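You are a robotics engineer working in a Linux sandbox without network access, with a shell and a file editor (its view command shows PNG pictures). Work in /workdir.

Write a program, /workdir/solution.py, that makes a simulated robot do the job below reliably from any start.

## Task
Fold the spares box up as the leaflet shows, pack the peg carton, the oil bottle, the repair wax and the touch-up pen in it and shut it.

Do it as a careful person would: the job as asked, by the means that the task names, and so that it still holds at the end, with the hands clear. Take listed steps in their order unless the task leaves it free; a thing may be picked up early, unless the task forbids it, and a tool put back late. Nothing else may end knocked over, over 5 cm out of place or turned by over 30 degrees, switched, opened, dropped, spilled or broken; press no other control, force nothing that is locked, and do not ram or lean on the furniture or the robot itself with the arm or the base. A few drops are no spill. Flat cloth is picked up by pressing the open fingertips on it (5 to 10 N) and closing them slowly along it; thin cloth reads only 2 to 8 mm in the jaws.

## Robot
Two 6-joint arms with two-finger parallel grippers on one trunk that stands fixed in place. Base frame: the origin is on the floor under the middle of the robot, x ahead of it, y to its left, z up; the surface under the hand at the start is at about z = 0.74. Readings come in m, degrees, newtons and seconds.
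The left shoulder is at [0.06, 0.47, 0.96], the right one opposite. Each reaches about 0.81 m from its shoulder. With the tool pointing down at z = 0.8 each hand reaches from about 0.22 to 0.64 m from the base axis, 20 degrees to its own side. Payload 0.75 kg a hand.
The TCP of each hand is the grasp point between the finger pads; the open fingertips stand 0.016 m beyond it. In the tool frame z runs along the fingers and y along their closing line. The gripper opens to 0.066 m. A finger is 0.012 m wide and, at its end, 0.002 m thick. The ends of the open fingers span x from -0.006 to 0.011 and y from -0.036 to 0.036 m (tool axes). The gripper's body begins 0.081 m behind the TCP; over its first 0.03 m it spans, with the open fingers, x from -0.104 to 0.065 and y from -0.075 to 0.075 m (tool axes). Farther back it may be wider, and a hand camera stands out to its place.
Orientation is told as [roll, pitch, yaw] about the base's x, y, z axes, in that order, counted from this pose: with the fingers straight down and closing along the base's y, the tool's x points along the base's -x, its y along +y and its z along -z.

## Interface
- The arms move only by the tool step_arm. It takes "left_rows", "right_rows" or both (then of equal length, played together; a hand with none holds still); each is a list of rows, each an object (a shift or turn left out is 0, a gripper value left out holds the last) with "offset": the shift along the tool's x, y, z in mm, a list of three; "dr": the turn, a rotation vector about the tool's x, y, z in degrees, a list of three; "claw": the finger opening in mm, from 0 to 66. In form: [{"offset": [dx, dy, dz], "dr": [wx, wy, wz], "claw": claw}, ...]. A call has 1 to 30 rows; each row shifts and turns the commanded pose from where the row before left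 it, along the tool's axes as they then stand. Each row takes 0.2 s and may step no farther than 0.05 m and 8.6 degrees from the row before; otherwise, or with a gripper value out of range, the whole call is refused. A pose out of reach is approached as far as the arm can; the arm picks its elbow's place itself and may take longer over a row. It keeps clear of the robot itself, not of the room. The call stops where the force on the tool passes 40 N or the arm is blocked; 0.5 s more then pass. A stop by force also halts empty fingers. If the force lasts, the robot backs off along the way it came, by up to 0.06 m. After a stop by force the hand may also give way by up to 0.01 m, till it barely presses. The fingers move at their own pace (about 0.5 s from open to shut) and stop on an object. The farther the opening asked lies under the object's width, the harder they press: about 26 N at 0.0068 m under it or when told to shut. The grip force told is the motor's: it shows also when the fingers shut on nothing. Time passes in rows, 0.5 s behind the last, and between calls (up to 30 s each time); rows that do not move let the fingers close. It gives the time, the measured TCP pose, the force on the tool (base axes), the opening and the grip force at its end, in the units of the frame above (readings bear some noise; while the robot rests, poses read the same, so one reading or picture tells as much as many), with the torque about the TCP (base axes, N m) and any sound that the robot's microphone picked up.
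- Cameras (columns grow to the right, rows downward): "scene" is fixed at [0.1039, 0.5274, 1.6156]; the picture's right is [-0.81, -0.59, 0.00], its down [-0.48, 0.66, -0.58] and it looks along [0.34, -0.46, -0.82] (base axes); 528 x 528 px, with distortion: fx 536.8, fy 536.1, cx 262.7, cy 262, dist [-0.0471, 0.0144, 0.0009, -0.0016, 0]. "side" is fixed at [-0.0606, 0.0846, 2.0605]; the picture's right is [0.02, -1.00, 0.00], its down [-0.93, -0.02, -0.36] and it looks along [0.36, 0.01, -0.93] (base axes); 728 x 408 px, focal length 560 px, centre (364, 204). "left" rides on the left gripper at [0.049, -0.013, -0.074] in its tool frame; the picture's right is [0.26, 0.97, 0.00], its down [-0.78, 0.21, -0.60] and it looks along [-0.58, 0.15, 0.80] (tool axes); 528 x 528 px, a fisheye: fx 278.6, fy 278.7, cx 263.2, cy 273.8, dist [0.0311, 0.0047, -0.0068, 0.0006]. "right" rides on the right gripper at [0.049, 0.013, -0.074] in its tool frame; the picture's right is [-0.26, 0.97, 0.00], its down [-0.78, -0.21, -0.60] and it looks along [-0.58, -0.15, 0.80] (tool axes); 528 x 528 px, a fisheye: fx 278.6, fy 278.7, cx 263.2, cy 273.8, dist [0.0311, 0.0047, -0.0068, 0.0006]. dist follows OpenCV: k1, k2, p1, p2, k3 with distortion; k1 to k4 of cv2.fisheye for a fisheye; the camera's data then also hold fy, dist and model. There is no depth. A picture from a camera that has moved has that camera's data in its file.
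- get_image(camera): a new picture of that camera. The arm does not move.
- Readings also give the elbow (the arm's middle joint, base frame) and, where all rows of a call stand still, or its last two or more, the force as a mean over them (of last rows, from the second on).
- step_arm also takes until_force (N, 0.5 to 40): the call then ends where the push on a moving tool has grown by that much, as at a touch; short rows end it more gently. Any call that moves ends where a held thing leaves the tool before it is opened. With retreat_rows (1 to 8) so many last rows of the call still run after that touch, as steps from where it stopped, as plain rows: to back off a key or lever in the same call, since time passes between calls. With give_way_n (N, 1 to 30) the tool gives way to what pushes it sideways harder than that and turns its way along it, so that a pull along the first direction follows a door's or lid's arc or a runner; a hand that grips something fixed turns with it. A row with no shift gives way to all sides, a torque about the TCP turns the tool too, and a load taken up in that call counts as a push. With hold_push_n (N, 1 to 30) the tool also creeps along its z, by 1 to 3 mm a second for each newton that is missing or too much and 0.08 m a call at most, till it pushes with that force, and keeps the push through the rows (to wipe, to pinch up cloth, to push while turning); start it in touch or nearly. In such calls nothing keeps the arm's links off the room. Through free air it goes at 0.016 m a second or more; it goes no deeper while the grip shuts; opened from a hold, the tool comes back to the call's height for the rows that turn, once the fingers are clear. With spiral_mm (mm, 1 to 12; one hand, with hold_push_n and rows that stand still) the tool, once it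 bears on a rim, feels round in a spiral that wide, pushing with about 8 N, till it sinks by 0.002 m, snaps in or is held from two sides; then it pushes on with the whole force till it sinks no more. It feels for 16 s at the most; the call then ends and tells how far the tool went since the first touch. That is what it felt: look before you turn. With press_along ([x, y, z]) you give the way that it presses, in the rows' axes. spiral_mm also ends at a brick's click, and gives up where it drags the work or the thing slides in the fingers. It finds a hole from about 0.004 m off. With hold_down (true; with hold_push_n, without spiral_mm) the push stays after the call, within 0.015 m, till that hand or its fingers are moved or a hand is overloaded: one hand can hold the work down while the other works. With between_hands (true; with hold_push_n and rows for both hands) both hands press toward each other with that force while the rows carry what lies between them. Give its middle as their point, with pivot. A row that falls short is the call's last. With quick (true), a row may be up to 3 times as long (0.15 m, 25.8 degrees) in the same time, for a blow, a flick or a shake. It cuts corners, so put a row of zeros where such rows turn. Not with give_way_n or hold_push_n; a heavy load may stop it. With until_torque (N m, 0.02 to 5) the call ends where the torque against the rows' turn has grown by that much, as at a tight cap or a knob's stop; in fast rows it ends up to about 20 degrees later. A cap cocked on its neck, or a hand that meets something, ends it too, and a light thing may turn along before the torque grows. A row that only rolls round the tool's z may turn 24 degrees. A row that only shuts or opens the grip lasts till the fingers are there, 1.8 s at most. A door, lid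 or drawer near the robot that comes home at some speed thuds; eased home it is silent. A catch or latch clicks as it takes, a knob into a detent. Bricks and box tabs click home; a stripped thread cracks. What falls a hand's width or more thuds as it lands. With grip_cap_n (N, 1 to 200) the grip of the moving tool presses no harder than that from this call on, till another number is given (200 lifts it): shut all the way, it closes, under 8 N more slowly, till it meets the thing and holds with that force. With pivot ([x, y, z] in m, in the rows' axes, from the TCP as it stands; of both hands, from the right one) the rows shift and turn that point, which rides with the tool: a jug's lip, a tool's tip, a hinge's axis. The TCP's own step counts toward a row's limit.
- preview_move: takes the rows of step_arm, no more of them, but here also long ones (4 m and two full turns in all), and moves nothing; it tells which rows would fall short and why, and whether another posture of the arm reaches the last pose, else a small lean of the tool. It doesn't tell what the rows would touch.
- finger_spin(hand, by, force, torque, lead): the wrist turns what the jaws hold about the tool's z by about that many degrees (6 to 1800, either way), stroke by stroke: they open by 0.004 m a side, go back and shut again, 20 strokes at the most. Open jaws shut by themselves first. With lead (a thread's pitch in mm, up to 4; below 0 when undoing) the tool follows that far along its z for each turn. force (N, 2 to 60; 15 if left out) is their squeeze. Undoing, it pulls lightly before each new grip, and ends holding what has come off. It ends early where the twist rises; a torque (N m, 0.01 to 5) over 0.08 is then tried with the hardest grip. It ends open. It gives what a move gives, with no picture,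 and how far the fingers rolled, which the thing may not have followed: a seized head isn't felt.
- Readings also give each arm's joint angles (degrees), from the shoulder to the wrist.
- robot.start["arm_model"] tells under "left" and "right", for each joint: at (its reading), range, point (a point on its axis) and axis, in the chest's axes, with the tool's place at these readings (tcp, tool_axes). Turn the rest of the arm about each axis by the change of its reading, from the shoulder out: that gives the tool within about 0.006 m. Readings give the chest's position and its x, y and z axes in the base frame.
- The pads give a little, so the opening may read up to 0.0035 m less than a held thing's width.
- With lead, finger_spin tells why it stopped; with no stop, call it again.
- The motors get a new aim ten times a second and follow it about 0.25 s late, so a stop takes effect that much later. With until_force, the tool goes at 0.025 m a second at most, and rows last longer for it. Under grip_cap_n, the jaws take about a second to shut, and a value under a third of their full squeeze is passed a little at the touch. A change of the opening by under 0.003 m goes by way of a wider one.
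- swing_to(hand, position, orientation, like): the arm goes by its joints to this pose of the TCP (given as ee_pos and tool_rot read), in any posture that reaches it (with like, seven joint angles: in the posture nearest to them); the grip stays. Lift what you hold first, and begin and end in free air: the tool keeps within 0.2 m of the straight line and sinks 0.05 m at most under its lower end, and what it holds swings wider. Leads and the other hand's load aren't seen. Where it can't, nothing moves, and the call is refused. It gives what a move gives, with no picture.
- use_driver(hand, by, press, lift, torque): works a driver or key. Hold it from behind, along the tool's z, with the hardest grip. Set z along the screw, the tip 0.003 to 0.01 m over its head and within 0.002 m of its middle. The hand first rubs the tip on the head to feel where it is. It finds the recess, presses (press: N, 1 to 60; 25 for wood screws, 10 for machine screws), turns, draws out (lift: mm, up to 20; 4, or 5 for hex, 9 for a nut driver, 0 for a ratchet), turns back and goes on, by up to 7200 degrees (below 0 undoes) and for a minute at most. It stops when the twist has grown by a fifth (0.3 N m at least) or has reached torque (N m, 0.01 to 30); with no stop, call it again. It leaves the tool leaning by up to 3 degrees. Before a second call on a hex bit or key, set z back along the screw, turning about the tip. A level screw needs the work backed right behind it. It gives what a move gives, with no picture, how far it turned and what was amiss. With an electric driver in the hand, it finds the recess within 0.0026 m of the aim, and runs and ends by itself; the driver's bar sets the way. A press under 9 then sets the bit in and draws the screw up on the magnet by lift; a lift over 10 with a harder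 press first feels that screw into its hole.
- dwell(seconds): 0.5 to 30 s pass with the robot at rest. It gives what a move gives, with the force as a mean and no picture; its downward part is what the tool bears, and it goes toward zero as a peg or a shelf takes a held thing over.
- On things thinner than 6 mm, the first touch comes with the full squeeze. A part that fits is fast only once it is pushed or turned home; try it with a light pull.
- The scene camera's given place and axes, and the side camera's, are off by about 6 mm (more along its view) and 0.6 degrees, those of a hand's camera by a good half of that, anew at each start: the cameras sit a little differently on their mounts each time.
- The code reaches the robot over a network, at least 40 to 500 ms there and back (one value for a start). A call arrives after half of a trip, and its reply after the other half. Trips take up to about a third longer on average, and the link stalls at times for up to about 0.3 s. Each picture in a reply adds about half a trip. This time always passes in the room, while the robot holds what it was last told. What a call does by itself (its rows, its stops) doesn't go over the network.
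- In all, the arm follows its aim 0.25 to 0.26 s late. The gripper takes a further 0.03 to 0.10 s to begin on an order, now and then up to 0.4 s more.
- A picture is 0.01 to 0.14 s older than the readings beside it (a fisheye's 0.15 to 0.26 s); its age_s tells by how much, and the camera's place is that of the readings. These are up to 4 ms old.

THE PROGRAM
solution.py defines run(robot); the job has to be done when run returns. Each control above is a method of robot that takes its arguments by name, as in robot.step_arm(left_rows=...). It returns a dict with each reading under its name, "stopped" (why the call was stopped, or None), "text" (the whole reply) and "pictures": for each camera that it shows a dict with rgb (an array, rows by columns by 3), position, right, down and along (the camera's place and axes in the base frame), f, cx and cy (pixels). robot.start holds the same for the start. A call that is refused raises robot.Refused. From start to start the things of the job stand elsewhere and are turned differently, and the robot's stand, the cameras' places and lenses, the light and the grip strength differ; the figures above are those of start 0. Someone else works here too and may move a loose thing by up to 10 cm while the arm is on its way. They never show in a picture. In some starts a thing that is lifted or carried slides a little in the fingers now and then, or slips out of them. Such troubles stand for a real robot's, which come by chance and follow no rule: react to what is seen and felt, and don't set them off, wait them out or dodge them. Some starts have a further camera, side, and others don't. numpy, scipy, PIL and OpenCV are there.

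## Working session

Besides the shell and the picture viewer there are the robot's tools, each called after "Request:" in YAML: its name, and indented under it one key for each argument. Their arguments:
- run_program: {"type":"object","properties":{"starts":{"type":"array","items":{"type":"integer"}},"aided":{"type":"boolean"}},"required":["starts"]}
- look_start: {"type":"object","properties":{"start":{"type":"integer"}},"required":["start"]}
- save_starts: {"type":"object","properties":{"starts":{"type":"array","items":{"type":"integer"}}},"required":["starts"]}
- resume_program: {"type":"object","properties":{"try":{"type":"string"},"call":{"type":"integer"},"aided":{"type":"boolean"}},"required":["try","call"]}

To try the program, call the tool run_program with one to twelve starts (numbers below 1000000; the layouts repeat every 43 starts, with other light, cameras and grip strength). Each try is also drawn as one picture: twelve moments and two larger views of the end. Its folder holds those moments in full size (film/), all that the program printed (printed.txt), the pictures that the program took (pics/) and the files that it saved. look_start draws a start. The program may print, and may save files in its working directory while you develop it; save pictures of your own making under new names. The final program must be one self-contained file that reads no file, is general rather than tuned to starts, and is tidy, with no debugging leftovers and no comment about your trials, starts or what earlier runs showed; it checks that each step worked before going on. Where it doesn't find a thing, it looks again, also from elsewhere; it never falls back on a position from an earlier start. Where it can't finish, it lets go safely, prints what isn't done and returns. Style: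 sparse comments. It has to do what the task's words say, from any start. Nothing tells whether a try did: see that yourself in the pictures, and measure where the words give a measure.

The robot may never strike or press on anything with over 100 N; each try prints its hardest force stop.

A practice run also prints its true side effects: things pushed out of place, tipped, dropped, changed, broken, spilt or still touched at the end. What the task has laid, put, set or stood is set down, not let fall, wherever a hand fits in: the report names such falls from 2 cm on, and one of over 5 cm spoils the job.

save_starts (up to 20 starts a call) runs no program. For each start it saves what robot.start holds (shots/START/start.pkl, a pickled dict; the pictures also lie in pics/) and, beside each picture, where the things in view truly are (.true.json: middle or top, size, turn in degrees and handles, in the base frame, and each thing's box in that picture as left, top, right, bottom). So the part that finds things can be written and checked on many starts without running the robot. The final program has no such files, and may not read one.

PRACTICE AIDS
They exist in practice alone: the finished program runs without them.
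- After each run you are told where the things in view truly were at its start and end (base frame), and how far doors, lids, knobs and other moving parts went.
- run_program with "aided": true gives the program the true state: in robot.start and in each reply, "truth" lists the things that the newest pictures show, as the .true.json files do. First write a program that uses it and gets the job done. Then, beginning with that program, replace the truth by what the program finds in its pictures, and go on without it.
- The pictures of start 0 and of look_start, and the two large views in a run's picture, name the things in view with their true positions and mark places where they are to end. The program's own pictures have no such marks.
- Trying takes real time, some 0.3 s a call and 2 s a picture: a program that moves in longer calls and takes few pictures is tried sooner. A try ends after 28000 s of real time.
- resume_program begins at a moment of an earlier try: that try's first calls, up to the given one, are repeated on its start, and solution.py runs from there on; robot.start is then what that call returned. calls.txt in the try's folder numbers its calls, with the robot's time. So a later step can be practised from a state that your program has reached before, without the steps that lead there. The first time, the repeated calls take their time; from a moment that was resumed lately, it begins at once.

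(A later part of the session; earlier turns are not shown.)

Request:
run_program:
  starts: [20,21,22,23,24,25,26,27]

```text
start 20: the program ran to its end; ended at 1419 s after 685 calls; force stops 0; side effects: none; picture: runs/061_start20/film.png
truly, at the start (base frame, m): spares box middle [0.361, -0.103, 0.741], turned 143.0 degrees; peg carton middle [0.501, 0.105, 0.753], turned -80.0 degrees; spares box inside top [0.36, -0.104, 0.743], turned 143.0 degrees; oil bottle middle [0.436, 0.205, 0.753], turned 41.0 degrees; repair wax middle [0.237, 0.115, 0.751], turned -73.0 degrees; touch-up pen middle [0.577, 0.197, 0.748], turned 74.0 degrees; screw-in leg middle [0.35, 0.312, 0.789], turned -90.0 degrees; screw-in leg middle [0.35, 0.225, 0.789], turned -90.0 degrees; spares box right side middle [0.269, -0.033, 0.741], turned to 0.0 degrees (shut 90.0, open 0.0); spares box front wall middle [0.422, -0.023, 0.741], turned to -0.0 degrees (shut 90.0, open 0.0); spares box back wall middle [0.299, -0.183, 0.741], turned to -0.0 degrees (shut 90.0, open 0.0); spares box wall top middle [0.438, -0.001, 0.741], turned to -0.0 degrees (shut 90.0, open 0.0); spares box right front ear middle [0.331, 0.049, 0.741], turned to -0.0 degrees (shut 90.0, open 0.0); spares box right back ear middle [0.208, -0.113, 0.741], turned to 0.0 degrees (shut 90.0, open 0.0); orange locking pin middle [0.44, 0.265, 0.759], turned -90.0 degrees; orange locking pin middle [0.44, 0.315, 0.759], turned -90.0 degrees
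truly, at the end (base frame, m): spares box middle [0.395, -0.074, 0.741], turned -166.0 degrees; peg carton middle [0.402, -0.054, 0.756], turned -75.0 degrees; spares box inside top [0.396, -0.076, 0.743], turned -166.0 degrees; oil bottle middle [0.348, -0.087, 0.756], turned -75.0 degrees; repair wax middle [0.412, -0.117, 0.754], turned 53.0 degrees; touch-up pen middle [0.452, -0.057, 0.751], turned 102.0 degrees; spares box wall top middle [0.378, -0.003, 0.79], turned to 85.7 degrees (shut 90.0, open 0.0); spares box right back ear middle [0.35, -0.159, 0.766], turned to 92.6 degrees (shut 90.0, open 0.0); screw-in leg middle [0.26, 0.225, 0.789], turned -90.0 degrees; screw-in leg middle [0.35, 0.225, 0.789], turned -90.0 degrees; spares box front wall middle [0.377, 0.001, 0.766], turned to 89.4 degrees (shut 90.0, open 0.0); spares box inner wall middle [0.379, -0.006, 0.766], turned to 93.4 degrees (shut 90.0, open 0.0); spares box back wall middle [0.414, -0.149, 0.766], turned to 87.8 degrees (shut 90.0, open 0.0); spares box lid flap middle [0.38, -0.011, 0.767], turned to 86.3 degrees (shut 90.0, open 0.0); spares box lid middle [0.397, -0.081, 0.788], turned to 93.5 degrees (shut 90.0, open 0.0); spares box left back ear middle [0.475, -0.129, 0.765], turned to 92.7 degrees (shut 90.0, open 0.0)
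truly, parts that move: spares box right side turns from 90 (shut) to 0 (open) degrees: 0 at the start, 0 to 144.4 on the way, 89.8 at the end; spares box front wall turns from 90 (shut) to 0 (open) degrees: -0 at the start, -0.1 to 90.5 on the way, 89.4 at the end; spares box back wall turns from 90 (shut) to 0 (open) degrees: -0 at the start, -1.3 to 91.3 on the way, 87.8 at the end; spares box wall top turns from 90 (shut) to 0 (open) degrees: -0 at the start, -0.2 to 96.7 on the way, 85.7 at the end; spares box right front ear turns from 90 (shut) to 0 (open) degrees: -0 at the start, -23.2 to 152.8 on the way, 89.6 at the end; spares box right back ear turns from 90 (shut) to 0 (open) degrees: 0 at the start, -23.2 to 172 on the way, 92.6 at the end; spares box left back ear turns from 90 (shut) to 0 (open) degrees: 0 at the start, -16.3 to 171.4 on the way, 92.7 at the end; spares box left lid wing turns from 90 (shut) to 0 (open) degrees: 0 at the start, 0 to 159.9 on the way, 92.2 at the end
The box is folded, packed and shut.

start 21: the program ran to its end; ended at 1335 s after 689 calls; force stops 0; side effects: none; picture: runs/061_start21/film.png
truly, at the start (base frame, m): spares box middle [0.323, -0.015, 0.741], turned 174.0 degrees; peg carton middle [0.355, 0.244, 0.753], turned 155.0 degrees; spares box inside top [0.323, -0.017, 0.743], turned 174.0 degrees; oil bottle middle [0.48, 0.26, 0.753], turned 35.0 degrees; repair wax middle [0.257, 0.227, 0.751], turned -67.0 degrees; touch-up pen middle [0.54, 0.341, 0.748], turned -177.0 degrees; screw-in leg middle [0.35, 0.375, 0.789], turned -90.0 degrees; screw-in leg middle [0.35, 0.462, 0.789], turned -90.0 degrees; orange locking pin middle [0.44, 0.415, 0.759], turned -90.0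 degrees; orange locking pin middle [0.49, 0.415, 0.759], turned -90.0 degrees; orange locking pin middle [0.44, 0.465, 0.759], turned -90.0 degrees; orange locking pin middle [0.49, 0.465, 0.759], turned -90.0 degrees; screw-in leg middle [0.26, 0.375, 0.789], turned -90.0 degrees; screw-in leg middle [0.26, 0.462, 0.789], turned -90.0 degrees; spares box right side middle [0.208, -0.002, 0.741], turned to 0.0 degrees (shut 90.0, open 0.0); spares box back wall middle [0.312, -0.115, 0.741], turned to -0.0 degrees (shut 90.0, open 0.0)
truly, at the end (base frame, m): spares box middle [0.369, -0.015, 0.741], turned -157.0 degrees; peg carton middle [0.371, 0.004, 0.756], turned -68.0 degrees; spares box inside top [0.369, -0.017, 0.743], turned -157.0 degrees; oil bottle middle [0.325, -0.034, 0.756], turned -68.0 degrees; repair wax middle [0.388, -0.053, 0.754], turned 64.0 degrees; spares box wall top middle [0.341, 0.053, 0.79], turned to 83.4 degrees (shut 90.0, open 0.0); spares box right back ear middle [0.337, -0.107, 0.766], turned to 90.3 degrees (shut 90.0, open 0.0); spares box lid flap middle [0.344, 0.045, 0.771], turned to 87.6 degrees (shut 90.0, open 0.0); spares box front wall middle [0.339, 0.056, 0.766], turned to 89.4 degrees (shut 90.0, open 0.0); spares box back wall middle [0.399, -0.087, 0.766], turned to 87.4 degrees (shut 90.0, open 0.0); spares box inner wall middle [0.342, 0.049, 0.767], turned to 95.7 degrees (shut 90.0, open 0.0); spares box lid middle [0.372, -0.022, 0.79], turned to 92.0 degrees (shut 90.0, open 0.0); spares box left back ear middle [0.457, -0.058, 0.766], turned to 89.6 degrees (shut 90.0, open 0.0); spares box right lid wing middle [0.291, -0.052, 0.772], turned to 92.9 degrees (shut 90.0, open 0.0); spares box right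 side middle [0.284, -0.05, 0.766], turned to 89.5 degrees (shut 90.0, open 0.0); spares box left lid wing middle [0.448, 0.014, 0.772], turned to 98.1 degrees (shut 90.0, open 0.0)
truly, parts that move: spares box right side turns from 90 (shut) to 0 (open) degrees: 0 at the start, 0 to 140.8 on the way, 89.5 at the end; spares box back wall turns from 90 (shut) to 0 (open) degrees: -0 at the start, -1.2 to 91.1 on the way, 87.4 at the end; spares box lid turns from 90 (shut) to 0 (open) degrees: 0 at the start, -3.3 to 92.7 on the way, 92 at the end; spares box lid flap turns from 90 (shut) to 0 (open) degrees: 0 at the start, -9.6 to 139.2 on the way, 87.6 at the end; spares box left lid wing turns from 90 (shut) to 0 (open) degrees: 0 at the start, 0 to 168.9 on the way, 98.1 at the end; spares box left side turns from 90 (shut) to 0 (open) degrees: 0 at the start, 0 to 140.4 on the way, 89.5 at the end; spares box left back ear turns from 90 (shut) to 0 (open) degrees: 0 at the start, -12.3 to 171 on the way, 89.6 at the end; spares box left front ear turns from 90 (shut) to 0 (open) degrees: -0 at the start, -12.3 to 134.7 on the way, 89.6 at the end
The box is folded, packed and shut.

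start 22: the program ran to its end; ended at 1528 s after 778 calls; force stops 0; side effects: none; picture: runs/061_start22/film.png
truly, at the start (base frame, m): spares box middle [0.393, -0.108, 0.741], turned 142.0 degrees; peg carton middle [0.397, 0.193, 0.753], turned -176.0 degrees; spares box inside top [0.392, -0.11, 0.743], turned 142.0 degrees; oil bottle middle [0.36, 0.128, 0.753], turned -12.0 degrees; repair wax middle [0.25, 0.137, 0.751], turned 178.0 degrees; touch-up pen middle [0.513, 0.187, 0.748], turned 116.0 degrees; screw-in leg middle [0.35, 0.275, 0.789], turned -90.0 degrees; screw-in leg middle [0.26, 0.275, 0.789], turned -90.0 degrees; spares box right back ear middle [0.24, -0.117, 0.741], turned to 0.0 degrees (shut 90.0, open 0.0); spares box right side middle [0.301, -0.038, 0.741], turned to 0.0 degrees (shut 90.0, open 0.0); screw-in leg middle [0.35, 0.362, 0.789], turned -90.0 degrees; spares box back wall middle [0.331, -0.188, 0.741], turned to -0.0 degrees (shut 90.0, open 0.0); screw-in leg middle [0.26, 0.362, 0.789], turned -90.0 degrees; spares box right front ear middle [0.364, 0.043, 0.741], turned to -0.0 degrees (shut 90.0, open 0.0); spares box right lid wing middle [0.188, -0.202, 0.741], turned to 0.0 degrees (shut 90.0, open 0.0); spares box lid middle [0.273, -0.264, 0.741], turned to 0.0 degrees (shut 90.0, open 0.0)
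truly, at the end (base frame, m): spares box middle [0.395, -0.086, 0.741], turned -164.0 degrees; peg carton middle [0.401, -0.065, 0.756], turned -74.0 degrees; spares box inside top [0.396, -0.087, 0.743], turned -164.0 degrees; oil bottle middle [0.348, -0.099, 0.756], turned -71.0 degrees; repair wax middle [0.416, -0.13, 0.754], turned -24.0 degrees; spares box wall top middle [0.375, -0.015, 0.79], turned to 84.7 degrees (shut 90.0, open 0.0); spares box right back ear middle [0.353, -0.174, 0.766], turned to 90.3 degrees (shut 90.0, open 0.0); spares box front wall middle [0.374, -0.012, 0.766], turned to 89.4 degrees (shut 90.0, open 0.0); spares box inner wall middle [0.376, -0.019, 0.767], turned to 94.4 degrees (shut 90.0, open 0.0); spares box back wall middle [0.417, -0.16, 0.766], turned to 87.6 degrees (shut 90.0, open 0.0); spares box lid flap middle [0.378, -0.023, 0.764], turned to 85.0 degrees (shut 90.0, open 0.0); spares box lid middle [0.397, -0.092, 0.787], turned to 94.7 degrees (shut 90.0, open 0.0); spares box left back ear middle [0.477, -0.139, 0.765], turned to 89.8 degrees (shut 90.0, open 0.0); spares box right lid wing middle [0.314, -0.114, 0.768], turned to 92.8 degrees (shut 90.0, open 0.0); spares box right side middle [0.307, -0.111, 0.766], turned to 89.7 degrees (shut 90.0, open 0.0); screw-in leg middle [0.26, 0.275, 0.789], turned -90.0 degrees
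truly, parts that move: spares box right back ear turns from 90 (shut) to 0 (open) degrees: 0 at the start, -16.6 to 172 on the way, 90.3 at the end; spares box right side turns from 90 (shut) to 0 (open) degrees: 0 at the start, 0 to 141.9 on the way, 89.7 at the end; spares box back wall turns from 90 (shut) to 0 (open) degrees: -0 at the start, -1.2 to 90.9 on the way, 87.6 at the end; spares box right front ear turns from 90 (shut) to 0 (open) degrees: -0 at the start, -16.7 to 154.1 on the way, 89.6 at the end; spares box right lid wing turns from 90 (shut) to 0 (open) degrees: 0 at the start, 0 to 160.8 on the way, 92.8 at the end; spares box lid turns from 90 (shut) to 0 (open) degrees: 0 at the start, -12.1 to 95.1 on the way, 94.7 at the end; spares box left lid wing turns from 90 (shut) to 0 (open) degrees: 0 at the start, 0 to 161.9 on the way, 93.6 at the end; spares box left back ear turns from 90 (shut) to 0 (open) degrees: 0 at the start, -14.7 to 171.1 on the way, 89.8 at the end
fold_ear: the hands have no room side by side
crease_rim: stopped in row 26 (left hand): the held thing left the tool; the commanded pose is now the measured one
The box is folded, packed and shut.

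start 23: the program ran to its end; ended at 1446 s after 733 calls; force stops 1, the hardest at 40 N; side effects: none; picture: runs/061_start23/film.png
truly, at the start (base frame, m): spares box middle [0.41, -0.067, 0.741], turned 148.0 degrees; peg carton middle [0.557, 0.132, 0.753], turned -63.0 degrees; spares box inside top [0.409, -0.069, 0.743], turned 148.0 degrees; oil bottle middle [0.44, 0.205, 0.753], turned -156.0 degrees; repair wax middle [0.267, 0.226, 0.751], turned 8.0 degrees; touch-up pen middle [0.46, 0.287, 0.748], turned -174.0 degrees; screw-in leg middle [0.35, 0.325, 0.789], turned -90.0 degrees; orange locking pin middle [0.44, 0.365, 0.759], turned -90.0 degrees; screw-in leg middle [0.35, 0.412, 0.789], turned -90.0 degrees; orange locking pin middle [0.49, 0.365, 0.759], turned -90.0 degrees; orange locking pin middle [0.44, 0.415, 0.759], turned -90.0 degrees; orange locking pin middle [0.49, 0.415, 0.759], turned -90.0 degrees; screw-in leg middle [0.26, 0.325, 0.789], turned -90.0 degrees; screw-in leg middle [0.26, 0.412, 0.789], turned -90.0 degrees; spares box back wall middle [0.356, -0.153, 0.741], turned to -0.0 degrees (shut 90.0, open 0.0); spares box right back ear middle [0.259, -0.091, 0.741], turned to 0.0 degrees (shut 90.0, open 0.0)
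truly, at the end (base frame, m): spares box middle [0.397, -0.079, 0.741], turned -165.0 degrees; peg carton middle [0.4, -0.063, 0.756], turned -76.0 degrees; spares box inside top [0.397, -0.081, 0.743], turned -165.0 degrees; oil bottle middle [0.347, -0.084, 0.756], turned -73.0 degrees; repair wax middle [0.413, -0.121, 0.754], turned 162.0 degrees; touch-up pen middle [0.448, -0.062, 0.751], turned -74.0 degrees; spares box wall top middle [0.377, -0.009, 0.79], turned to 83.4 degrees (shut 90.0, open 0.0); spares box right back ear middle [0.354, -0.167, 0.766], turned to 91.3 degrees (shut 90.0, open 0.0); spares box front wall middle [0.376, -0.005, 0.766], turned to 89.4 degrees (shut 90.0, open 0.0); spares box inner wall middle [0.378, -0.012, 0.767], turned to 95.7 degrees (shut 90.0, open 0.0); spares box back wall middle [0.417, -0.154, 0.766], turned to 87.7 degrees (shut 90.0, open 0.0); spares box lid flap middle [0.379, -0.017, 0.763], turned to 84.8 degrees (shut 90.0, open 0.0); spares box lid middle [0.399, -0.086, 0.786], turned to 94.9 degrees (shut 90.0, open 0.0); spares box left back ear middle [0.478, -0.132, 0.765], turned to 91.0 degrees (shut 90.0, open 0.0); spares box right lid wing middle [0.316, -0.107, 0.768], turned to 94.7 degrees (shut 90.0, open 0.0); spares box right side middle [0.309, -0.104, 0.766], turned to 89.8 degrees (shut 90.0, open 0.0)
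truly, parts that move: spares box back wall turns from 90 (shut) to 0 (open) degrees: -0 at the start, -1.2 to 90.9 on the way, 87.7 at the end; spares box right back ear turns from 90 (shut) to 0 (open) degrees: 0 at the start, -17.9 to 172 on the way, 91.3 at the end; spares box lid turns from 90 (shut) to 0 (open) degrees: 0 at the start, -5.1 to 95 on the way, 94.9 at the end; spares box left lid wing turns from 90 (shut) to 0 (open) degrees: 0 at the start, 0 to 160.9 on the way, 93.4 at the end; spares box lid flap turns from 90 (shut) to 0 (open) degrees: 0 at the start, -11.3 to 139.2 on the way, 84.8 at the end; spares box right side turns from 90 (shut) to 0 (open) degrees: 0 at the start, 0 to 142.4 on the way, 89.8 at the end; spares box front wall turns from 90 (shut) to 0 (open) degrees: -0 at the start, -0.1 to 90.5 on the way, 89.4 at the end; spares box left back ear turns from 90 (shut) to 0 (open) degrees: 0 at the start, -15 to 169.4 on the way, 91 at the end
wring: stopped in row 10 (left hand): the force on the tool passed its limit at 40 N (the readings are from after the stop); the commanded pose is now the measured one
pack: stopped in row 8 (left hand): the held thing left the tool; the commanded pose is now the measured one
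The box is folded, packed and shut.

start 24: the program ran to its end; ended at 1784 s after 791 calls; force stops 0; side effects: none; picture: runs/061_start24/film.png
truly, at the start (base frame, m): spares box middle [0.407, -0.047, 0.741], turned 159.0 degrees; peg carton middle [0.355, 0.231, 0.753], turned 108.0 degrees; spares box inside top [0.407, -0.049, 0.743], turned 159.0 degrees; oil bottle middle [0.501, 0.171, 0.753], turned -178.0 degrees; repair wax middle [0.244, 0.143, 0.751], turned -164.0 degrees; touch-up pen middle [0.456, 0.279, 0.748], turned 175.0 degrees; screw-in leg middle [0.35, 0.325, 0.789], turned -90.0 degrees; screw-in leg middle [0.26, 0.325, 0.789], turned -90.0 degrees; screw-in leg middle [0.35, 0.412, 0.789], turned -90.0 degrees; screw-in leg middle [0.26, 0.412, 0.789], turned -90.0 degrees; orange locking pin middle [0.44, 0.365, 0.759], turned -90.0 degrees; orange locking pin middle [0.49, 0.365, 0.759], turned -90.0 degrees; orange locking pin middle [0.44, 0.415, 0.759], turned -90.0 degrees; orange locking pin middle [0.49, 0.415, 0.759], turned -90.0 degrees; spares box right back ear middle [0.264, -0.1, 0.741], turned to 0.0 degrees (shut 90.0, open 0.0); spares box right side middle [0.299, -0.006, 0.741], turned to 0.0 degrees (shut 90.0, open 0.0)
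truly, at the end (base frame, m): spares box middle [0.4, -0.088, 0.741], turned -165.0 degrees; peg carton middle [0.402, -0.065, 0.756], turned -74.0 degrees; spares box inside top [0.401, -0.089, 0.743], turned -165.0 degrees; oil bottle middle [0.352, -0.098, 0.756], turned -72.0 degrees; repair wax middle [0.419, -0.13, 0.754], turned 3.0 degrees; touch-up pen middle [0.452, -0.069, 0.751], turned -73.0 degrees; spares box wall top middle [0.381, -0.017, 0.79], turned to 84.2 degrees (shut 90.0, open 0.0); spares box right back ear middle [0.358, -0.175, 0.765], turned to 91.4 degrees (shut 90.0, open 0.0); spares box front wall middle [0.38, -0.014, 0.766], turned to 89.4 degrees (shut 90.0, open 0.0); spares box back wall middle [0.421, -0.163, 0.766], turned to 87.6 degrees (shut 90.0, open 0.0); spares box inner wall middle [0.382, -0.02, 0.767], turned to 94.9 degrees (shut 90.0, open 0.0); spares box lid flap middle [0.383, -0.025, 0.766], turned to 86.0 degrees (shut 90.0, open 0.0); spares box lid middle [0.402, -0.094, 0.788], turned to 93.8 degrees (shut 90.0, open 0.0); spares box left back ear middle [0.482, -0.141, 0.765], turned to 90.8 degrees (shut 90.0, open 0.0); spares box right lid wing middle [0.319, -0.115, 0.769], turned to 94.5 degrees (shut 90.0, open 0.0); spares box right side middle [0.313, -0.112, 0.766], turned to 91.6 degrees (shut 90.0, open 0.0)
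truly, parts that move: spares box right back ear turns from 90 (shut) to 0 (open) degrees: 0 at the start, -13.1 to 172 on the way, 91.4 at the end; spares box right side turns from 90 (shut) to 0 (open) degrees: 0 at the start, 0 to 140.8 on the way, 91.6 at the end; spares box lid turns from 90 (shut) to 0 (open) degrees: 0 at the start, -2.9 to 95 on the way, 93.8 at the end; spares box lid flap turns from 90 (shut) to 0 (open) degrees: 0 at the start, -10.8 to 139.1 on the way, 86 at the end; spares box right lid wing turns from 90 (shut) to 0 (open) degrees: 0 at the start, 0 to 163.3 on the way, 94.5 at the end; spares box left lid wing turns from 90 (shut) to 0 (open) degrees: 0 at the start, 0 to 159.3 on the way, 92.9 at the end; spares box back wall turns from 90 (shut) to 0 (open) degrees: -0 at the start, -1.7 to 90.8 on the way, 87.6 at the end; spares box front wall turns from 90 (shut) to 0 (open) degrees: -0 at the start, -0.1 to 90.5 on the way, 89.4 at the end
fold_ear: the hands have no room side by side
The box is folded, packed and shut.

start 25: the program ran to its end; ended at 1613 s after 706 calls; force stops 0; side effects: none; picture: runs/061_start25/film.png
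truly, at the start (base frame, m): spares box middle [0.385, -0.168, 0.741], turned 176.0 degrees; peg carton middle [0.34, 0.087, 0.753], turned -90.0 degrees; spares box inside top [0.385, -0.17, 0.743], turned 176.0 degrees; oil bottle middle [0.439, 0.17, 0.753], turned -65.0 degrees; repair wax middle [0.25, 0.028, 0.751], turned -69.0 degrees; touch-up pen middle [0.567, 0.115, 0.748], turned 78.0 degrees; screw-in leg middle [0.35, 0.225, 0.789], turned -90.0 degrees; screw-in leg middle [0.26, 0.225, 0.789], turned -90.0 degrees; screw-in leg middle [0.35, 0.312, 0.789], turned -90.0 degrees; orange locking pin middle [0.44, 0.265, 0.759], turned -90.0 degrees; screw-in leg middle [0.26, 0.312, 0.789], turned -90.0 degrees; orange locking pin middle [0.49, 0.265, 0.759], turned -90.0 degrees; orange locking pin middle [0.44, 0.315, 0.759], turned -90.0 degrees; spares box back wall middle [0.378, -0.269, 0.741], turned to -0.0 degrees (shut 90.0, open 0.0); orange locking pin middle [0.49, 0.315, 0.759], turned -90.0 degrees; spares box right side middle [0.27, -0.16, 0.741], turned to 0.0 degrees (shut 90.0, open 0.0)
truly, at the end (base frame, m): spares box middle [0.39, -0.07, 0.741], turned -162.0 degrees; peg carton middle [0.39, -0.048, 0.756], turned 108.0 degrees; spares box inside top [0.391, -0.072, 0.743], turned -162.0 degrees; oil bottle middle [0.341, -0.085, 0.756], turned 111.0 degrees; repair wax middle [0.409, -0.11, 0.754], turned 1.0 degrees; touch-up pen middle [0.442, -0.054, 0.751], turned 109.0 degrees; spares box wall top middle [0.368, 0.0, 0.79], turned to 84.4 degrees (shut 90.0, open 0.0); spares box right back ear middle [0.351, -0.158, 0.766], turned to 93.9 degrees (shut 90.0, open 0.0); spares box back wall middle [0.414, -0.144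, 0.766], turned to 87.9 degrees (shut 90.0, open 0.0); screw-in leg middle [0.26, 0.225, 0.789], turned -90.0 degrees; spares box front wall middle [0.367, 0.003, 0.766], turned to 89.4 degrees (shut 90.0, open 0.0); spares box lid flap middle [0.37, -0.008, 0.77], turned to 87.7 degrees (shut 90.0, open 0.0); spares box inner wall middle [0.369, -0.004, 0.767], turned to 94.7 degrees (shut 90.0, open 0.0); screw-in leg middle [0.35, 0.225, 0.789], turned -90.0 degrees; spares box lid middle [0.392, -0.077, 0.79], turned to 92.1 degrees (shut 90.0, open 0.0); spares box left back ear middle [0.474, -0.118, 0.765], turned to 94.3 degrees (shut 90.0, open 0.0)
truly, parts that move: spares box back wall turns from 90 (shut) to 0 (open) degrees: -0 at the start, -1.2 to 90.9 on the way, 87.9 at the end; spares box right side turns from 90 (shut) to 0 (open) degrees: 0 at the start, 0 to 142.2 on the way, 89.7 at the end; spares box right back ear turns from 90 (shut) to 0 (open) degrees: 0 at the start, -17.6 to 172 on the way, 93.9 at the end; spares box lid turns from 90 (shut) to 0 (open) degrees: 0 at the start, -4.7 to 93.1 on the way, 92.1 at the end; spares box right lid wing turns from 90 (shut) to 0 (open) degrees: 0 at the start, 0 to 159.3 on the way, 93.1 at the end; spares box front wall turns from 90 (shut) to 0 (open) degrees: -0 at the start, -0.1 to 90.5 on the way, 89.4 at the end; spares box wall top turns from 90 (shut) to 0 (open) degrees: -0 at the start, -0.1 to 97.5 on the way, 84.4 at the end; spares box inner wall turns from 90 (shut) to 0 (open) degrees: 0 at the start, 0 to 108.2 on the way, 94.7 at the end
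fold_ear: the hands have no room side by side
The box is folded, packed and shut.

start 26: the program ran to its end; ended at 1497 s after 716 calls; force stops 0; side effects: none; picture: runs/061_start26/film.png
truly, at the start (base frame, m): spares box middle [0.416, -0.194, 0.741], turned 169.0 degrees; peg carton middle [0.333, 0.088, 0.753], turned -100.0 degrees; spares box inside top [0.415, -0.196, 0.743], turned 169.0 degrees; oil bottle middle [0.416, 0.085, 0.753], turned -116.0 degrees; repair wax middle [0.248, -0.021, 0.751], turned -61.0 degrees; touch-up pen middle [0.532, 0.021, 0.748], turned -167.0 degrees; screw-in leg middle [0.26, 0.175, 0.789], turned -90.0 degrees; screw-in leg middle [0.35, 0.175, 0.789], turned -90.0 degrees; spares box back wall middle [0.396, -0.293, 0.741], turned to -0.0 degrees (shut 90.0, open 0.0); spares box left back ear middle [0.51, -0.314, 0.741], turned to 0.0 degrees (shut 90.0, open 0.0); spares box lid middle [0.378, -0.386, 0.741], turned to 0.0 degrees (shut 90.0, open 0.0); spares box left lid wing middle [0.481, -0.41, 0.741], turned to 0.0 degrees (shut 90.0, open 0.0); screw-in leg middle [0.26, 0.262, 0.789], turned -90.0 degrees; screw-in leg middle [0.35, 0.262, 0.789], turned -90.0 degrees; spares box left side middle [0.529, -0.216, 0.741], turned to 0.0 degrees (shut 90.0, open 0.0); spares box right back ear middle [0.283, -0.27, 0.741], turned to 0.0 degrees (shut 90.0, open 0.0)
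truly, at the end (base frame, m): spares box middle [0.385, -0.077, 0.741], turned -163.0 degrees; peg carton middle [0.387, -0.051, 0.756], turned 108.0 degrees; spares box inside top [0.386, -0.078, 0.743], turned -163.0 degrees; oil bottle middle [0.339, -0.092, 0.756], turned -69.0 degrees; repair wax middle [0.406, -0.12, 0.754], turned 109.0 degrees; touch-up pen middle [0.441, -0.057, 0.751], turned 104.0 degrees; screw-in leg middle [0.26, 0.175, 0.789], turned -90.0 degrees; spares box wall top middle [0.363, -0.006, 0.79], turned to 86.0 degrees (shut 90.0, open 0.0); screw-in leg middle [0.35, 0.175, 0.789], turned -90.0 degrees; spares box right back ear middle [0.345, -0.166, 0.766], turned to 89.9 degrees (shut 90.0, open 0.0); spares box front wall middle [0.362, -0.003, 0.766], turned to 89.4 degrees (shut 90.0, open 0.0); spares box inner wall middle [0.364, -0.01, 0.766], turned to 93.1 degrees (shut 90.0, open 0.0); spares box back wall middle [0.408, -0.151, 0.766], turned to 87.6 degrees (shut 90.0, open 0.0); spares box lid flap middle [0.366, -0.014, 0.763], turned to 84.7 degrees (shut 90.0, open 0.0); spares box lid middle [0.387, -0.083, 0.786], turned to 95.0 degrees (shut 90.0, open 0.0); spares box left back ear middle [0.468, -0.128, 0.765], turned to 89.7 degrees (shut 90.0, open 0.0)
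truly, parts that move: spares box back wall turns from 90 (shut) to 0 (open) degrees: -0 at the start, -1.2 to 91.1 on the way, 87.6 at the end; spares box left back ear turns from 90 (shut) to 0 (open) degrees: 0 at the start, -16.4 to 168.8 on the way, 89.7 at the end; spares box lid turns from 90 (shut) to 0 (open) degrees: 0 at the start, -3.3 to 95.1 on the way, 95 at the end; spares box left lid wing turns from 90 (shut) to 0 (open) degrees: 0 at the start, 0 to 161.2 on the way, 93.3 at the end; spares box left side turns from 90 (shut) to 0 (open) degrees: 0 at the start, 0 to 142 on the way, 90.6 at the end; spares box right back ear turns from 90 (shut) to 0 (open) degrees: 0 at the start, -23.6 to 172 on the way, 89.9 at the end; spares box right side turns from 90 (shut) to 0 (open) degrees: 0 at the start, 0 to 144.6 on the way, 89.7 at the end; spares box right lid wing turns from 90 (shut) to 0 (open) degrees: 0 at the start, 0 to 163.2 on the way, 94.5 at the end
raise_front: the hands have no room side by side
The box is folded, packed and shut.

start 27: the program ran to its end; ended at 1586 s after 800 calls; force stops 0; side effects: none; picture: runs/061_start27/film.png
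truly, at the start (base frame, m): spares box middle [0.388, -0.199, 0.741], turned 171.0 degrees; peg carton middle [0.308, 0.069, 0.753], turned -68.0 degrees; spares box inside top [0.388, -0.201, 0.743], turned 171.0 degrees; oil bottle middle [0.535, 0.119, 0.753], turned -135.0 degrees; repair wax middle [0.227, -0.003, 0.751], turned 84.0 degrees; touch-up pen middle [0.532, 0.002, 0.748], turned 106.0 degrees; screw-in leg middle [0.35, 0.175, 0.789], turned -90.0 degrees; screw-in leg middle [0.26, 0.175, 0.789], turned -90.0 degrees; screw-in leg middle [0.35, 0.262, 0.789], turned -90.0 degrees; orange locking pin middle [0.44, 0.215, 0.759], turned -90.0 degrees; screw-in leg middle [0.26, 0.262, 0.789], turned -90.0 degrees; spares box inner wall middle [0.412, -0.046, 0.741], turned to 0.0 degrees (shut 90.0, open 0.0); orange locking pin middle [0.49, 0.215, 0.759], turned -90.0 degrees; spares box wall top middle [0.408, -0.072, 0.741], turned to -0.0 degrees (shut 90.0, open 0.0); spares box right front ear middle [0.29, -0.08, 0.741], turned to -0.0 degrees (shut 90.0, open 0.0); orange locking pin middle [0.44, 0.265, 0.759], turned -90.0 degrees
truly, at the end (base frame, m): spares box middle [0.365, -0.048, 0.741], turned -161.0 degrees; peg carton middle [0.368, -0.028, 0.756], turned 109.0 degrees; spares box inside top [0.366, -0.049, 0.743], turned -161.0 degrees; oil bottle middle [0.317, -0.061, 0.756], turned -73.0 degrees; repair wax middle [0.382, -0.088, 0.754], turned -68.0 degrees; touch-up pen middle [0.419, -0.029, 0.751], turned 110.0 degrees; screw-in leg middle [0.26, 0.175, 0.789], turned -90.0 degrees; screw-in leg middle [0.35, 0.175, 0.789], turned -90.0 degrees; spares box wall top middle [0.342, 0.022, 0.79], turned to 83.4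 degrees (shut 90.0, open 0.0); spares box back wall middle [0.39, -0.121, 0.766], turned to 87.8 degrees (shut 90.0, open 0.0); spares box front wall middle [0.34, 0.025, 0.766], turned to 89.4 degrees (shut 90.0, open 0.0); spares box inner wall middle [0.343, 0.018, 0.767], turned to 95.7 degrees (shut 90.0, open 0.0); spares box lid flap middle [0.344, 0.014, 0.764], turned to 85.3 degrees (shut 90.0, open 0.0); screw-in leg middle [0.26, 0.262, 0.789], turned -90.0 degrees; spares box lid middle [0.367, -0.054, 0.787], turned to 94.5 degrees (shut 90.0, open 0.0); spares box left back ear middle [0.449, -0.096, 0.765], turned to 92.1 degrees (shut 90.0, open 0.0)
truly, parts that move: spares box inner wall turns from 90 (shut) to 0 (open) degrees: 0 at the start, 0 to 107.7 on the way, 95.7 at the end; spares box wall top turns from 90 (shut) to 0 (open) degrees: -0 at the start, -0.1 to 96.9 on the way, 83.4 at the end; spares box right front ear turns from 90 (shut) to 0 (open) degrees: -0 at the start, -18.1 to 152.4 on the way, 89.6 at the end; spares box back wall turns from 90 (shut) to 0 (open) degrees: -0 at the start, -1.2 to 90.8 on the way, 87.8 at the end; spares box right back ear turns from 90 (shut) to 0 (open) degrees: 0 at the start, -18.1 to 172 on the way, 92 at the end; spares box right side turns from 90 (shut) to 0 (open) degrees: 0 at the start, 0 to 142.5 on the way, 89.8 at the end; spares box lid turns from 90 (shut) to 0 (open) degrees: 0 at the start, -11.9 to 94.9 on the way, 94.5 at the end; spares box front wall turns from 90 (shut) to 0 (open) degrees: -0 at the start, -0.1 to 90.5 on the way, 89.4 at the end
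raise_front: the hands have no room side by side
pack: the left hand has no way to carry the repair wax
pack: the left hand has no way to carry the peg carton
The box is folded, packed and shut.
```

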